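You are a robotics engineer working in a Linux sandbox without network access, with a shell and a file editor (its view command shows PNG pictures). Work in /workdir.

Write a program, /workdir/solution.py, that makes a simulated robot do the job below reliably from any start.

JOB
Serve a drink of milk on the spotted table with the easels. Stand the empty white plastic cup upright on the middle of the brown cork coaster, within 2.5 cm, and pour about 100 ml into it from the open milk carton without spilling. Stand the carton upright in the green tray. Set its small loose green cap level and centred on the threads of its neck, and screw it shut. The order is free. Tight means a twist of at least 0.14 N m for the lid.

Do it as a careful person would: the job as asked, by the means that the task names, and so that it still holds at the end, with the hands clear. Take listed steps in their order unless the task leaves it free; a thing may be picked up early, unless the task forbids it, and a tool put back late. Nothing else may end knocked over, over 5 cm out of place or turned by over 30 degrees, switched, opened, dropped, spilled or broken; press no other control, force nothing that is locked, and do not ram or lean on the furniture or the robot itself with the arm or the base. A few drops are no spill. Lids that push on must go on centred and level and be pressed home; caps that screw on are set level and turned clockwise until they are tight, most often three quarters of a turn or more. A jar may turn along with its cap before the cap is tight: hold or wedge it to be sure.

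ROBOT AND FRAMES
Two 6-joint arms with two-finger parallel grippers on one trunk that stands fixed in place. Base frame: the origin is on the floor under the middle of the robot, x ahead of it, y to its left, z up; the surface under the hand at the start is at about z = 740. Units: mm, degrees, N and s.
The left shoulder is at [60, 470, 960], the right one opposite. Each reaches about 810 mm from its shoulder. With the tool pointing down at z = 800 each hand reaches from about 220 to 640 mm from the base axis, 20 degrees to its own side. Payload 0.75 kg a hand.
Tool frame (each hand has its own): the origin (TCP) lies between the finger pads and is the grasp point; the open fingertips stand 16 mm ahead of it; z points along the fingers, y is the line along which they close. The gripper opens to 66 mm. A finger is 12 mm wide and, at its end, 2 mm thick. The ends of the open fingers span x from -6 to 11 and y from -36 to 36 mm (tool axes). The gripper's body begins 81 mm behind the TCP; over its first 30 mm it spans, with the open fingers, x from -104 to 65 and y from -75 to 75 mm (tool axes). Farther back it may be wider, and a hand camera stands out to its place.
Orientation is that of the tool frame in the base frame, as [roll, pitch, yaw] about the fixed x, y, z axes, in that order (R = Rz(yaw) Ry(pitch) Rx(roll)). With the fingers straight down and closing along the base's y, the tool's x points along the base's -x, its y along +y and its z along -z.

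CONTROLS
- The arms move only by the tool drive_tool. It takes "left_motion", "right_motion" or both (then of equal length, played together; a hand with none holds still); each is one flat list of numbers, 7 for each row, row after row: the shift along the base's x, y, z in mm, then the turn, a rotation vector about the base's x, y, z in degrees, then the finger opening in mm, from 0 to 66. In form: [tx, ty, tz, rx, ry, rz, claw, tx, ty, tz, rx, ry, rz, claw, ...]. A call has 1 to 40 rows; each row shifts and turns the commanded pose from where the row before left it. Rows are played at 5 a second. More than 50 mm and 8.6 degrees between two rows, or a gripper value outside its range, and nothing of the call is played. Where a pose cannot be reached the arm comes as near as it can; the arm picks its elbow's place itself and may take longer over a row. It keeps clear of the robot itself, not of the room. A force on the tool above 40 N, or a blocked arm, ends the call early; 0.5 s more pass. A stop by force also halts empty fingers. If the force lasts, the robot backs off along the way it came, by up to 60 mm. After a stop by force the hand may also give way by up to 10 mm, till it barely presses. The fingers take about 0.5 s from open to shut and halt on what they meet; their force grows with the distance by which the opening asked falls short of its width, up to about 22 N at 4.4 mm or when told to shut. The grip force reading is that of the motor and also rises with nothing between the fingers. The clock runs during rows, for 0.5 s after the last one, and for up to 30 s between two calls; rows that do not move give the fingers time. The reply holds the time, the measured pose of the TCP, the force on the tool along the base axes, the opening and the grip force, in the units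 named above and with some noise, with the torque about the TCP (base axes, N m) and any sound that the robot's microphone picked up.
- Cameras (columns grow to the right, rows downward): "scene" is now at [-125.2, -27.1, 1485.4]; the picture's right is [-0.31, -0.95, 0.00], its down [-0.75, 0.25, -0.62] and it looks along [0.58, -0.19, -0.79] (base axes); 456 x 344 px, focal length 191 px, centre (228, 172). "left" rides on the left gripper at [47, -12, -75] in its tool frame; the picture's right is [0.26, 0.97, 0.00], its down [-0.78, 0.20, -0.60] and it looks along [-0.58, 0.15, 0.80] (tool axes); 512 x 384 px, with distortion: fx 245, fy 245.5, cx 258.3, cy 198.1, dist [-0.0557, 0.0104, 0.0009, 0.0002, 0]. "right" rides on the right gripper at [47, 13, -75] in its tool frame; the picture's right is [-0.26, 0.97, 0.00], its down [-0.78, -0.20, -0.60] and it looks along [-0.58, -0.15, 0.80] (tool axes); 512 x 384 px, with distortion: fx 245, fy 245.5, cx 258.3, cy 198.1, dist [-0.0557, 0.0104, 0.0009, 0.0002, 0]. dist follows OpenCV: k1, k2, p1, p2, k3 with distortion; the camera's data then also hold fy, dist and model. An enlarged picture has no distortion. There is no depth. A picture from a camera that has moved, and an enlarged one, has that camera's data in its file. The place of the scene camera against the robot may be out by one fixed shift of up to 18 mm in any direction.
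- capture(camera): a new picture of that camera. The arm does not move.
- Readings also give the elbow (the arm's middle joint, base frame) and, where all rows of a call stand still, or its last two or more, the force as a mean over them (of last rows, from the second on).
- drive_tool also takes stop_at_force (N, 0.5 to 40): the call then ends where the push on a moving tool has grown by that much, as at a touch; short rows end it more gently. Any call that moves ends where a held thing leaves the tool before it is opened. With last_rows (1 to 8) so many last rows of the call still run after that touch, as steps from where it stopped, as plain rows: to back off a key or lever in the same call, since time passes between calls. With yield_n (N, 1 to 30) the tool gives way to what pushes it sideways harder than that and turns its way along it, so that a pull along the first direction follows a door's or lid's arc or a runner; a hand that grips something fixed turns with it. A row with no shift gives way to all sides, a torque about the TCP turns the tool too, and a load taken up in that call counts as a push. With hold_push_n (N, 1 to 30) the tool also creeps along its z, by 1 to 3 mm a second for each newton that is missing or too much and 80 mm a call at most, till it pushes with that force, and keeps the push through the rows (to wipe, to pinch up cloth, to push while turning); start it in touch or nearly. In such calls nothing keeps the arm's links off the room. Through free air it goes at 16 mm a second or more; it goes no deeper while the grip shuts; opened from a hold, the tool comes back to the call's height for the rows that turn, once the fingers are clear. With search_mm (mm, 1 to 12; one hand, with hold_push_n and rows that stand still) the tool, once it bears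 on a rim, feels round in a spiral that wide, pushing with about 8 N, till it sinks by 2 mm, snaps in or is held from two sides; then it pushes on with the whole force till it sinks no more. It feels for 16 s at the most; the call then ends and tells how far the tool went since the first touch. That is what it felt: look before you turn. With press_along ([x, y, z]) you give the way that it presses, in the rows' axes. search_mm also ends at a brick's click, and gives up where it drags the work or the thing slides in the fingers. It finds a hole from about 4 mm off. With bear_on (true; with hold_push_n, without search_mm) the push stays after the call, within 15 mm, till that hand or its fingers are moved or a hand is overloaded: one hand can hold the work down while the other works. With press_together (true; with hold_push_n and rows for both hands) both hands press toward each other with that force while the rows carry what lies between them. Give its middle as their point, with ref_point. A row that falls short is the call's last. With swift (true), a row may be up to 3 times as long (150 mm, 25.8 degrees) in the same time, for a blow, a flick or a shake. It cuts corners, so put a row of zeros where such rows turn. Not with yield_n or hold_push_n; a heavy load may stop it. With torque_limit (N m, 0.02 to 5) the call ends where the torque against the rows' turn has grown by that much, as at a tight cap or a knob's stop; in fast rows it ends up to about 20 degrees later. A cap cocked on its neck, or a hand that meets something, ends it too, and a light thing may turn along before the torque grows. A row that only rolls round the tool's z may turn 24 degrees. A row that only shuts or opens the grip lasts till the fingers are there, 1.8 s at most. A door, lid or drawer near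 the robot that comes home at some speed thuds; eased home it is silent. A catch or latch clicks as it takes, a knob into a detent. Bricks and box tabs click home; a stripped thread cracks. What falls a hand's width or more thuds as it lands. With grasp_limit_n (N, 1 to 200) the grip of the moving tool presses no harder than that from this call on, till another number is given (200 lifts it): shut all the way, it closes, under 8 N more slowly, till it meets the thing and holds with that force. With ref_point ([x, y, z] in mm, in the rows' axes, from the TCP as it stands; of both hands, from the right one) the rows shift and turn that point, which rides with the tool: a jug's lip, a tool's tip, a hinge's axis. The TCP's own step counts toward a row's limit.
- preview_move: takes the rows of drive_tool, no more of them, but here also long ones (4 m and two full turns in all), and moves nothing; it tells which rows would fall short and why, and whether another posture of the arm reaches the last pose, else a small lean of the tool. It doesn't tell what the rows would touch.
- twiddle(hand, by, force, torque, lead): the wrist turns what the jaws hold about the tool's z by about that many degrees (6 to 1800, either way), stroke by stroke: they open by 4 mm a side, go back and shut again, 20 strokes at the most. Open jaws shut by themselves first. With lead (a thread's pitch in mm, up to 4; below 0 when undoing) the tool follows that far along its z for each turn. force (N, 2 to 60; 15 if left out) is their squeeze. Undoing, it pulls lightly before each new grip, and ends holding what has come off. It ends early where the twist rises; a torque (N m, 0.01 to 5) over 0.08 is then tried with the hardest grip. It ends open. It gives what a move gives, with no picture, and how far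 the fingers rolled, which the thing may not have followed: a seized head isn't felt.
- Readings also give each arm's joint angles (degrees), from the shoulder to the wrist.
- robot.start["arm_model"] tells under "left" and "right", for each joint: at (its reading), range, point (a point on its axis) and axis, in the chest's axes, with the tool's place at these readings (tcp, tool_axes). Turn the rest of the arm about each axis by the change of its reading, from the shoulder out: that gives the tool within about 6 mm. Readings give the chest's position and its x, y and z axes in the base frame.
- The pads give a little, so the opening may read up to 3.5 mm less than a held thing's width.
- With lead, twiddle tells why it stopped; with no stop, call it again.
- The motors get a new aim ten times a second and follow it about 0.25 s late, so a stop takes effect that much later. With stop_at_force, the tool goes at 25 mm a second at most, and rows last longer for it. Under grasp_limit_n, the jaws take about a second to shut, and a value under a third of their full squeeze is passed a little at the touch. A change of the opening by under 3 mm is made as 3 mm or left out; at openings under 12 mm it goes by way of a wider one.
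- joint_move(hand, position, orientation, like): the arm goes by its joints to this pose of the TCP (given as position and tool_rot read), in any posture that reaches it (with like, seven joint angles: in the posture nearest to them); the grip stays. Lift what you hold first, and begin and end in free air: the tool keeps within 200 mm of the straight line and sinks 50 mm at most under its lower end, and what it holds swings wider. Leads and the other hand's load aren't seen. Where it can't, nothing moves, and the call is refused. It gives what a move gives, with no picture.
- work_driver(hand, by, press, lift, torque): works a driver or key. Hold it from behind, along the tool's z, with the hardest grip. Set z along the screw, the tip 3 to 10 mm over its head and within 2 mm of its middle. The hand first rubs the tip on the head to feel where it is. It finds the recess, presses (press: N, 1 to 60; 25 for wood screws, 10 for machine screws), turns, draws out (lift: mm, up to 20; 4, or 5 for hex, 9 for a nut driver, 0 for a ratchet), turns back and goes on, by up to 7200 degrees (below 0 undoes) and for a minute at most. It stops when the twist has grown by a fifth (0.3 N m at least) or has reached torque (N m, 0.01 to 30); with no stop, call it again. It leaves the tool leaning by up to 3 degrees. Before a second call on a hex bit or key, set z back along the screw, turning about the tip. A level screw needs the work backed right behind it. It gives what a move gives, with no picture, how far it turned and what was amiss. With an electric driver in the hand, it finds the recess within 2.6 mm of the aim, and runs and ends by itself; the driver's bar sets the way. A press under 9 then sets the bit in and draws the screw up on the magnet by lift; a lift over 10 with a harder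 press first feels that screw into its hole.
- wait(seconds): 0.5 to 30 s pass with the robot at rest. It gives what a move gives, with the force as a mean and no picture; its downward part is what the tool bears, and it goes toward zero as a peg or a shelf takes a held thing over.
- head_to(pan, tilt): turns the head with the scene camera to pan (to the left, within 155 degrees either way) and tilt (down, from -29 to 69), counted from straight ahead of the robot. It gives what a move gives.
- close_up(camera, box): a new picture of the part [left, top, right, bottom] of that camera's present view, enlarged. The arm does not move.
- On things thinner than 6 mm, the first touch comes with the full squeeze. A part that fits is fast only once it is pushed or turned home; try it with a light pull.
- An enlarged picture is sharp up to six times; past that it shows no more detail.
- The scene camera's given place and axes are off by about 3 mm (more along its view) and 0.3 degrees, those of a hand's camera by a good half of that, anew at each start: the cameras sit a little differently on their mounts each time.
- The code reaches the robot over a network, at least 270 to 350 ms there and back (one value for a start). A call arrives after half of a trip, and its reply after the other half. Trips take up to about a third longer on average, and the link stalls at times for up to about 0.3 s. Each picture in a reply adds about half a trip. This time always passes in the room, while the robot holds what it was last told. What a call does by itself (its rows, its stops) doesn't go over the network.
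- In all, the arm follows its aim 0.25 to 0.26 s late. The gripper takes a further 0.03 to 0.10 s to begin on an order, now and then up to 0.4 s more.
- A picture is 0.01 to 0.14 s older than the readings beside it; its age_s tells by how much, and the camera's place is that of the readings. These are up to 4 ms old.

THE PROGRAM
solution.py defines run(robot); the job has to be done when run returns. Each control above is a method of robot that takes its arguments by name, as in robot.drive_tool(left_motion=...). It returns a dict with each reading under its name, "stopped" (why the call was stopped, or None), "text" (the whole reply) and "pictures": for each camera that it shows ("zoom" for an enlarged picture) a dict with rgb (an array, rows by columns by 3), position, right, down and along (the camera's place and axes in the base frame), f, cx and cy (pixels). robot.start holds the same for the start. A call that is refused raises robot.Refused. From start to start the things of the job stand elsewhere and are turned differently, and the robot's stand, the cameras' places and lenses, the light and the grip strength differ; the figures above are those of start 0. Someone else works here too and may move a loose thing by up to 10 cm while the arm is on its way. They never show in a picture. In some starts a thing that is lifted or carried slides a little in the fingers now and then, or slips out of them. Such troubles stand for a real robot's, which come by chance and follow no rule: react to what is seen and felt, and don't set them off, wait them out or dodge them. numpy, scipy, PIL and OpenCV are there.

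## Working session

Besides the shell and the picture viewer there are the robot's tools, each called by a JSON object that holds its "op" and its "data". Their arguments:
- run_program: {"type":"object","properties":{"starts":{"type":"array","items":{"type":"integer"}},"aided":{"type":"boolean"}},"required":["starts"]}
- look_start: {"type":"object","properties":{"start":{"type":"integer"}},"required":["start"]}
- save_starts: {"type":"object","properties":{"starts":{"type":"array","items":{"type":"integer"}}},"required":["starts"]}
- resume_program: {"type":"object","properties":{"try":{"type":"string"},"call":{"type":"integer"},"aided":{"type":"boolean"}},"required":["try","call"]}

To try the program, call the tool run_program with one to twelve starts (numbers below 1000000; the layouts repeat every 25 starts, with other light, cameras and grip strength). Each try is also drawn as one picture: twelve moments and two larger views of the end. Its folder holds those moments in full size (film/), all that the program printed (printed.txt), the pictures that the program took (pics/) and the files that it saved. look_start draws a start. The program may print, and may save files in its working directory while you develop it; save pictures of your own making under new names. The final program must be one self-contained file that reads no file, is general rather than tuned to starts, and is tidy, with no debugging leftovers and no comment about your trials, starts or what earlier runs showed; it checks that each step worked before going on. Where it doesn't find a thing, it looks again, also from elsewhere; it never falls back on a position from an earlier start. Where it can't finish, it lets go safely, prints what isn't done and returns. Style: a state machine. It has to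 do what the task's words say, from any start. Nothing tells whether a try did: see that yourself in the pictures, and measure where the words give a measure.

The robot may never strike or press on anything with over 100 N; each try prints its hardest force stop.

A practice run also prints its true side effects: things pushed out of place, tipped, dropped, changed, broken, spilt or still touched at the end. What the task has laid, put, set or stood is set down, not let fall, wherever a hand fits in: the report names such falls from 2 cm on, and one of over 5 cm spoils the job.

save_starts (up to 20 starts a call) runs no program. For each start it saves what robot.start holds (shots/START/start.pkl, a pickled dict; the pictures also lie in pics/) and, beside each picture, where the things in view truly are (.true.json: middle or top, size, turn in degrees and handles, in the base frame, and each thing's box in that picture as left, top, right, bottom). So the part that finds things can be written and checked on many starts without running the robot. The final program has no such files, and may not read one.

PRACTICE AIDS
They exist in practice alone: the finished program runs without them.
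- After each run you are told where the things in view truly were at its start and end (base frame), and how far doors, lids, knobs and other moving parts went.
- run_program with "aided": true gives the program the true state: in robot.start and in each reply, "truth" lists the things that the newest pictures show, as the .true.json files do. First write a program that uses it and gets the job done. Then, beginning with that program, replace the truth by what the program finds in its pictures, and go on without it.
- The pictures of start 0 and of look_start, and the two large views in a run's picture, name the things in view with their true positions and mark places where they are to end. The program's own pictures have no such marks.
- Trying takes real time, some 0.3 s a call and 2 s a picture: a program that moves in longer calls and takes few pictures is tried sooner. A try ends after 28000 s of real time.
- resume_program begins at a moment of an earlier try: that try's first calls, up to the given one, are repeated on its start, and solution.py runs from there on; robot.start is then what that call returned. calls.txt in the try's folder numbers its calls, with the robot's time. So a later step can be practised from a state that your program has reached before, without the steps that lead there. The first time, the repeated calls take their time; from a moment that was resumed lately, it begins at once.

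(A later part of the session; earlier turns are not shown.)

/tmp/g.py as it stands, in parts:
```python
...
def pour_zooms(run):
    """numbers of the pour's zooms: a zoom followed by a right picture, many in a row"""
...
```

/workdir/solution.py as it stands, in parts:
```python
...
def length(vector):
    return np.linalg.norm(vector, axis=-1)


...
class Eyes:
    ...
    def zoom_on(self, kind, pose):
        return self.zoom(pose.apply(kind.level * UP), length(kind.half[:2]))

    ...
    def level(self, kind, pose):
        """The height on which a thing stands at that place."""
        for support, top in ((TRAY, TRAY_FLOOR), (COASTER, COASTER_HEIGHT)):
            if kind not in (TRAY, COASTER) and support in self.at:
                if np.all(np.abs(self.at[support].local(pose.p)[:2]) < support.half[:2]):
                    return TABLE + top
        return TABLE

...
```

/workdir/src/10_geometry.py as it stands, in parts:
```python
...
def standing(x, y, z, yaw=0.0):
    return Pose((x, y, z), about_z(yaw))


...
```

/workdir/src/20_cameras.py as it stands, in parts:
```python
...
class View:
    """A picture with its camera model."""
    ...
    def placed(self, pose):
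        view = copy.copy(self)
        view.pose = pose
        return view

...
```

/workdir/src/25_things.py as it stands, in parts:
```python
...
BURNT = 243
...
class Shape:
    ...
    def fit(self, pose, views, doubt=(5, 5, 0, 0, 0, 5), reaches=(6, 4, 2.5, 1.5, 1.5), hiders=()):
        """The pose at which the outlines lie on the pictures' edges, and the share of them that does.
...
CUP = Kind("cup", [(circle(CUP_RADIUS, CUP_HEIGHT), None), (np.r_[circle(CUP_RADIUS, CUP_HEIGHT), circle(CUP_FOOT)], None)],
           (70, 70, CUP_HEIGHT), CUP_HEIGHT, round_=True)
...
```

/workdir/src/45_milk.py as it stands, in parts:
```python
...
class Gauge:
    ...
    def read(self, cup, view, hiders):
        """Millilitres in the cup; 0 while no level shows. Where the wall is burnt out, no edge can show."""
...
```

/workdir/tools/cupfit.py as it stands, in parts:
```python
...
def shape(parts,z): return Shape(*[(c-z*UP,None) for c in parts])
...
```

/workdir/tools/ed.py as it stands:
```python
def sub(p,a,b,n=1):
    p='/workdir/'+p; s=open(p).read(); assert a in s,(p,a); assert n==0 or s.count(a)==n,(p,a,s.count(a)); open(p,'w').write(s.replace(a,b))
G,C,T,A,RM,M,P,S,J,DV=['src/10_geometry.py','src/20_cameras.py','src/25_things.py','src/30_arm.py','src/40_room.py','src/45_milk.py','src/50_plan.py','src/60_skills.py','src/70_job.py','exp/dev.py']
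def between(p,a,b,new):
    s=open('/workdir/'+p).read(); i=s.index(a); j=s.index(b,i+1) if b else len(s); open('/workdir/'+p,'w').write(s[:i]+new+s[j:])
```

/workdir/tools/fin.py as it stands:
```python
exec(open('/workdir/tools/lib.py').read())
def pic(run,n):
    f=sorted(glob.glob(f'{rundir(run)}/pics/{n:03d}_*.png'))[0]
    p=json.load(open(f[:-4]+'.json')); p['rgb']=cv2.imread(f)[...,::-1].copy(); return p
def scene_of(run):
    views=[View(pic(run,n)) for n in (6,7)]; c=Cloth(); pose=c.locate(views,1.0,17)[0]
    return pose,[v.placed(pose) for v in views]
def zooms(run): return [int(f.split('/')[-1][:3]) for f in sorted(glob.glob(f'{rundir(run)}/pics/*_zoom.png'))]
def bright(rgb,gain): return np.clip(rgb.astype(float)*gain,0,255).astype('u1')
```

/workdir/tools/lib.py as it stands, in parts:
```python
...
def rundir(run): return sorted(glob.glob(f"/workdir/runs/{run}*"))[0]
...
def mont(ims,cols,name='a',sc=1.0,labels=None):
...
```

View /workdir/view/a.png

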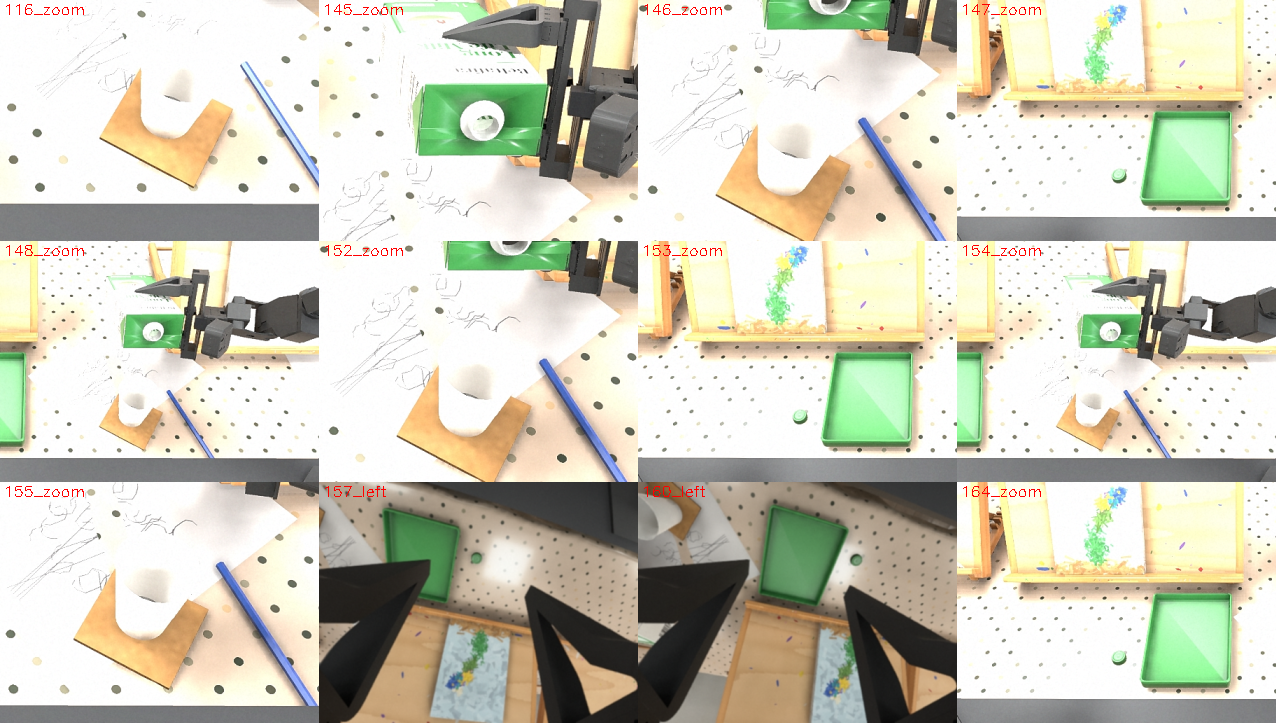

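```bash
cd /workdir; sed -n '/    def fit(/,/    def refit/p' src/25_things.py; sed -n 1,76p src/60_skills.py; cat > /tmp/h.py <<'EOF'
exec(open('/workdir/tools/fin.py').read())
run='059_start3018'; pose,_=scene_of(run)
for n in (116,117,146,152,155,167):
    v=View(pic(run,n)).placed(pose)
    r=[CUP.fit(standing(302+dx,-182+dy,744),[v]) for dx,dy in ((0,0),(-4,4),(4,-4))]
    print(n,[(p.p.round(),round(s,2)) for p,s in r])
EOF
python3 /tmp/h.py
cat > /tmp/k.py <<'EOF'
exec(open('/tmp/g.py').read().split("if __name__")[0])
ims=[];lab=[]
for s in (5000,5002,5003,5005,5007,5009,5010,5011,5013,5015,5024):
    run=f'059_start{s}'; Z=pour_zooms(run); ims.append(pic(run,Z[-1])['rgb'][90:,80:380]); lab.append(s)
    f=sorted(glob.glob(rundir(run)+'/film/*'))[-1]
mont(ims,6,name='b',labels=lab,sc=0.7)
print(os.listdir(rundir(run)+'/film') if 'os' in dir() else glob.glob(rundir(run)+'/film/*'))
EOF
python3 /tmp/k.py
```

```text
    def fit(self, pose, views, doubt=(5, 5, 0, 0, 0, 5), reaches=(6, 4, 2.5, 1.5, 1.5), hiders=()):
        """The pose at which the outlines lie on the pictures' edges, and the share of them that does.

        `doubt` tells how far the given pose may be out, along and about its own axes.
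        """
        start, share = pose, 0.0
        axes = np.kron(np.eye(2), pose.R)
        stiffness = axes @ np.diag(1 / np.maximum(np.array(doubt, float), 1e-3) ** 2) @ axes.T
        for reach in reaches:
            rows, misses, grains, total, visible = [], [], [], 0, 0
            for view in views:
                for corners, shade in self.parts:
                    points, normals = silhouette(corners, view, pose)
                    points = pose.apply(points)
                    miss, strength, shown = trace(view, points, normals, shade, reach)
                    shown &= ~hidden(view, points, hiders)
                    good = shown & (strength > 0.15)
                    rows.append(np.c_[normals, np.radians(np.cross(points - pose.p, normals))][good])
                    misses.append(miss[good])
                    grains.append(np.maximum(length(points[good] - view.pose.p) / view.focal[0], 1.0))
                    total, visible = total + len(points), visible + shown.sum()
            rows, misses, grains = map(np.concatenate, (rows, misses, grains))
            change = np.zeros(6)
            for _ in range(6):
                weights = 1 / (1 + ((misses - rows @ change) / (0.35 * reach * grains)) ** 2) ** 2
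                change = np.linalg.solve(rows.T * weights @ rows + stiffness,
                                         rows.T * weights @ misses + stiffness @ pose.gap(start))
            pose = pose.shifted(change[:3]).turned(change[3:])
            share = np.sum(np.abs(misses - rows @ change) < 0.8 * grains) / max(visible, 0.7 * total)
        return pose, share

    def refit(self, pose, view, doubt, hiders=()):


# ---------------------------------------------------------------- looking and handling

class Eyes:
    """Keeps track of where the things stand."""

    SURE = {CARTON: 0.55, CUP: 0.5, TRAY: 0.35, COASTER: 0.35, CAP: 0.55}

    def __init__(self, robot):
        self.robot, self.cloth, self.at = robot, Cloth(), {}
        self.arms = self.right, self.left = Arm(robot, "right"), Arm(robot, "left")
        self.scene = self.furniture = None

    @property
    def room(self):
        room = self.furniture
        for kind, pose in self.at.items():
            room = room.changed(kind, pose)
        return room

    def zoom(self, point, radius):
        reply = self.robot.close_up(camera="scene", box=self.scene.box(np.array(point, float), radius))
        return View(reply["pictures"]["zoom"]).placed(self.scene.pose)

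    def zoom_on(self, kind, pose):
        return self.zoom(pose.apply(kind.level * UP), length(kind.half[:2]))

    def overview(self):
        return [self.zoom((430, y, TABLE), 250) for y in (260, -260)]

    def sight(self, arm):
        """A picture from a hand's camera, by which its readings are corrected as well."""
        picture = self.robot.capture(camera=arm.side)["pictures"][arm.side]
        if not arm.load or arm.load.grasp.kind is CAP:
            arm.sight(picture, self.cloth)
        return arm.view(picture)

    def hiders(self, kind, arms=True):
        """The tall things that may stand in front of this one, and the arms that hang over it."""
        poses = {**{arm.load.grasp.kind: arm.carried for arm in self.arms if arm.load}, **self.at}
        taller = {CARTON: (), CUP: (CARTON,)}.get(kind, (CARTON, CUP))
        hulls = [hull for arm in self.arms if arms for hull in arm.hulls()] + [self.furniture.brink] * arms
        return hulls + [tall.corners(poses[tall], 1) for tall in taller if tall in poses]

    def in_sight(self, kind):
        """The share of a thing's outline that the scene camera can see. The carton's green top is faint before the tray."""
        backdrop = [TRAY.corners(self.at[TRAY])] if kind is CARTON and TRAY in self.at else []
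        covered, faint = (kind.overlap(self.at[kind], self.scene, bodies) for bodies in (self.hiders(kind), backdrop))
        return (1 - covered) * (1 - 0.6 * faint)

    def level(self, kind, pose):
        """The height on which a thing stands at that place."""
        for support, top in ((TRAY, TRAY_FLOOR), (COASTER, COASTER_HEIGHT)):
            if kind not in (TRAY, COASTER) and support in self.at:
                if np.all(np.abs(self.at[support].local(pose.p)[:2]) < support.half[:2]):
                    return TABLE + top
        return TABLE

    def confirm(self, kind, guess, enough, view=None):
        """Takes the thing's pose from a close view of the guessed place, if enough of its outline shows there."""
        pose = standing(*guess.p[:2], self.level(kind, guess), guess.yaw)
        pose, share = kind.fit(pose, [view or self.zoom_on(kind, pose)], hiders=self.hiders(kind, view is None))
        if share > enough:
            self.at[kind] = pose
        return share > enough

    def search(self, kind, views, by_hand=False, enough=0.0):
        """Looks for a thing all over the table or, if it had a place, round that."""
        def possible(points):
            near = length((points - self.at[kind].p)[..., :2]) < 140 if kind in self.at else True
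            return near & self.furniture.vacant(points)

        found = kind.search(views, self.hiders(kind, not by_hand), possible)
        return found is not None and self.confirm(kind, found[0], max(self.SURE[kind], enough), views[0] if by_hand else None)

116 [(array([ 302., -179.,  744.]), np.float64(0.47)), (array([ 302., -179.,  744.]), np.float64(0.45)), (array([ 302., -179.,  744.]), np.float64(0.45))]
117 [(array([ 302., -182.,  744.]), np.float64(0.0)), (array([ 298., -178.,  744.]), np.float64(0.0)), (array([ 306., -186.,  744.]), np.float64(0.0))]
146 [(array([ 302., -179.,  744.]), np.float64(0.52)), (array([ 302., -179.,  744.]), np.float64(0.53)), (array([ 302., -179.,  744.]), np.float64(0.53))]
152 [(array([ 302., -179.,  744.]), np.float64(0.57)), (array([ 302., -179.,  744.]), np.float64(0.55)), (array([ 302., -179.,  744.]), np.float64(0.59))]
155 [(array([ 302., -179.,  744.]), np.float64(0.57)), (array([ 302., -179.,  744.]), np.float64(0.55)), (array([ 302., -179.,  744.]), np.float64(0.53))]
167 [(array([ 302., -179.,  744.]), np.float64(0.52)), (array([ 302., -179.,  744.]), np.float64(0.53)), (array([ 302., -179.,  744.]), np.float64(0.54))]
['/workdir/runs/059_start5024/film/04_123s.png', '/workdir/runs/059_start5024/film/01_41s.png', '/workdir/runs/059_start5024/film/11_600s.png', '/workdir/runs/059_start5024/film/03_94s.png', '/workdir/runs/059_start5024/film/05_164s.png', '/workdir/runs/059_start5024/film/08_332s.png', '/workdir/runs/059_start5024/film/00_0s.png', '/workdir/runs/059_start5024/film/06_218s.png', '/workdir/runs/059_start5024/film/07_269s.png', '/workdir/runs/059_start5024/film/10_506s.png', '/workdir/runs/059_start5024/film/02_67s.png', '/workdir/runs/059_start5024/film/09_409s.png']
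```

View /workdir/view/b.png

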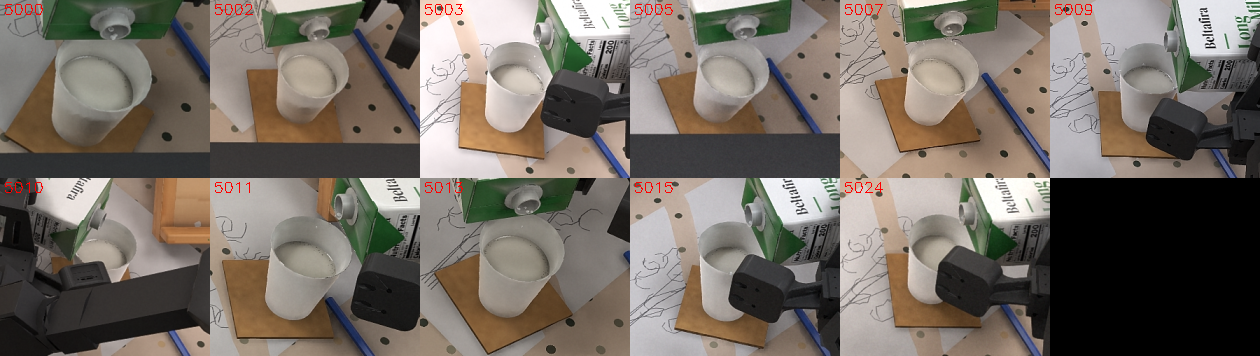

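```bash
cd /workdir; cat > /tmp/h2.py <<'EOF'
exec(open('/workdir/tools/fin.py').read())
for d in sorted(glob.glob('/workdir/runs/05[79]_*')):
    run=d.split('/')[-1]; Z=zooms(run)
    b=[np.mean(pic(run,n)['rgb'].min(-1)>BURNT) for n in Z[2:40:3]]
    print(run[4:],f'{np.median(b):.2f} {max(b):.2f}',end=' | ')
print()
run='059_start3018'
print([round(np.mean(pic(run,n)['rgb'].min(-1)>BURNT),2) for n in (116,146,152,155,167)])
EOF
python3 /tmp/h2.py; grep -n "did not come up" -B22 -A6 src/60_skills.py; cat > /tmp/k2.py <<'EOF'
exec(open('/workdir/tools/fin.py').read())
ims=[];lab=[]
for s in (5009,5015):
    for f in sorted(glob.glob(rundir(f'059_start{s}')+'/film/*'))[1:]:
        im=cv2.imread(f)[...,::-1]; h,w=im.shape[:2]; ims.append(cv2.resize(im[int(.1*h):int(.75*h),int(.25*w):int(.8*w)],(210,186))); lab.append(f'{s} '+f.split('_')[-1][:-4])
    ims.append(ims[-1]*0); lab.append('')
mont(ims,6,labels=lab)
EOF
python3 /tmp/k2.py
```

```text
start3001 0.04 0.05 | start3004 0.02 0.06 | start3006 0.00 0.01 | start3008 0.00 0.03 | start3012 0.00 0.00 | start3014 0.00 0.00 | start3016 0.00 0.00 | start3017 0.00 0.02 | start3018 0.43 0.65 | start3019 0.00 0.00 | start3020 0.00 0.01 | start3021 0.00 0.00 | start3018 0.42 0.65 | start5000 0.00 0.00 | start5002 0.00 0.00 | start5003 0.11 0.20 | start5005 0.00 0.01 | start5007 0.00 0.00 | start5009 0.00 0.00 | start5010 0.00 0.00 | start5011 0.00 0.00 | start5013 0.00 0.00 | start5015 0.00 0.01 | start5024 0.00 0.04 | 
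[np.float64(0.65), np.float64(0.52), np.float64(0.52), np.float64(0.49), np.float64(0.5)]
242-        if arm.load.grasp not in SIDE_GRASPS:
243-            return True
244-        return self.check_carton(arm, self.zoom_on(CARTON, arm.carried)) or seen
245-
246-    def carry(self, arm, carry):
247-        """Lifts the load and carries it on; one that doesn't come up well is put back."""
248-        kind, slide = arm.load.grasp.kind, arm.slide
249-        stood = self.at.pop(kind, None)
250-        for pose in carry.slide:
251-            arm.go(pose, speed=0.25, free=False)
252-        if stood:
253-            arm.load = arm.load._replace(origin=standing(*arm.carried.p[:2], self.level(kind, arm.carried), arm.carried.yaw))
254-        arm.go(carry.poses[0], speed=0.4, within=5)
255-        weak = arm.pose.p[2] < carry.poses[0].p[2] - 10
256-        if weak:
257-            arm.strength = min(arm.strength, arm.burden(arm.q)) - 0.3
258-            arm.relax()
259-        firm = self.check_hold(arm) and not arm.slipping
260-        if stood and kind is not CAP and (weak or not firm):
261-            arm.leniency += 0.15
262-            self.set_down(arm, arm.load.origin)
263-            self.release(arm)
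264:            raise Trouble(f"the {kind.name} did not come up with the hand")
265-        arm.go(*[pose.shifted(max(arm.slide - slide, 0) * UP) for pose in carry.poses[1:]], speed=0.7)
266-        self.check_hold(arm)
267-
268-    def carry_to(self, arm, goals):
269-        """Carries the load to above the first goal that there is a good way to; returns that goal."""
270-        grasp, hold, _ = arm.load
```

View /workdir/view/a.png

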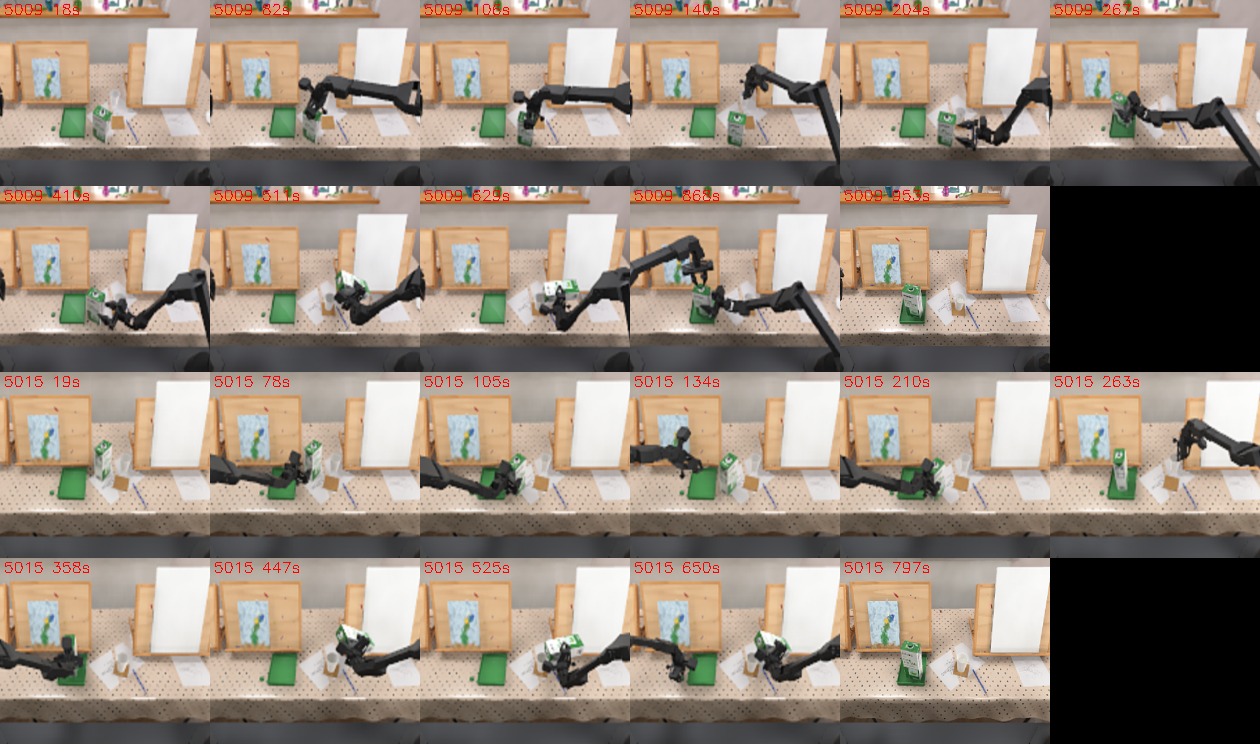

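```bash
cd /workdir; cat > /tmp/e.py <<'EOF'
exec(open('/workdir/tools/ed.py').read())
sub(S,'''        """Takes the thing's pose from a close view of the guessed place, if enough of its outline shows there."""
        pose = standing(*guess.p[:2], self.level(kind, guess), guess.yaw)
        pose, share = kind.fit(pose, [view or self.zoom_on(kind, pose)], hiders=self.hiders(kind, view is None))
''','''        """Takes the thing's pose from a close view of the guessed place, if enough of its outline shows there.

        Less will do in a picture that is largely burnt out, where white things melt into their background.
        """
        pose, hiders = standing(*guess.p[:2], self.level(kind, guess), guess.yaw), self.hiders(kind, view is None)
        view = view or self.zoom_on(kind, pose)
        pose, share = kind.fit(pose, [view], hiders=hiders)
        enough *= np.clip(1.2 - np.mean(view.rgb.min(-1) > BURNT), 0.7, 1)
''')
EOF
python3 /tmp/e.py; cat > /tmp/h3.py <<'EOF'
exec(open('/workdir/tools/fin.py').read())
run='059_start3018'; pose,_=scene_of(run); rng=np.random.default_rng(0)
for n in (116,146,152,155):
    v=View(pic(run,n)).placed(pose); out=[]
    for k in range(60):
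        a=rng.uniform(0,6.28); r=rng.uniform(15,90)
        p,s=CUP.fit(standing(302+r*np.cos(a),-179+r*np.sin(a),744),[v])
        if length(p.p[:2]-(302,-179))>5: out.append(s)
    print(n,type(v.rgb),v.rgb.shape,v.rgb.max(),np.clip(1.2 - np.mean(v.rgb.min(-1) > BURNT), 0.7, 1),'wrong places',len(out),'top shares',np.sort(out)[-4:])
EOF
python3 /tmp/h3.py; grep -n "confirm(" src/*.py; cat src/[0-8]*.py > solution.py; python3 -c "import ast;ast.parse(open('solution.py').read())"; diff exp/final_058.py solution.py; cp solution.py exp/final_060.py
```

```text
116 <class 'numpy.ndarray'> (344, 456, 3) 255 0.7 wrong places 60 top shares [0.27 0.28 0.28 0.33]
146 <class 'numpy.ndarray'> (344, 456, 3) 255 0.7 wrong places 60 top shares [0.3  0.31 0.32 0.35]
152 <class 'numpy.ndarray'> (344, 456, 3) 255 0.7 wrong places 60 top shares [0.3  0.31 0.35 0.38]
155 <class 'numpy.ndarray'> (344, 456, 3) 255 0.7062410750713994 wrong places 60 top shares [0.35 0.36 0.38 0.39]
src/60_skills.py:60:    def confirm(self, kind, guess, enough, view=None):
src/60_skills.py:80:        return found is not None and self.confirm(kind, found[0], max(self.SURE[kind], enough), views[0] if by_hand else None)
src/60_skills.py:87:        if sight > 0.3 and self.confirm(kind, self.at[kind], (self.SURE[kind] + 0.12) * min(sight / 0.8, 1)):
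1485,1487c1485,1492
<         """Takes the thing's pose from a close view of the guessed place, if enough of its outline shows there."""
<         pose = standing(*guess.p[:2], self.level(kind, guess), guess.yaw)
<         pose, share = kind.fit(pose, [view or self.zoom_on(kind, pose)], hiders=self.hiders(kind, view is None))
---
>         """Takes the thing's pose from a close view of the guessed place, if enough of its outline shows there.
> 
>         Less will do in a picture that is largely burnt out, where white things melt into their background.
>         """
>         pose, hiders = standing(*guess.p[:2], self.level(kind, guess), guess.yaw), self.hiders(kind, view is None)
>         view = view or self.zoom_on(kind, pose)
>         pose, share = kind.fit(pose, [view], hiders=hiders)
>         enough *= np.clip(1.2 - np.mean(view.rgb.min(-1) > BURNT), 0.7, 1)
```

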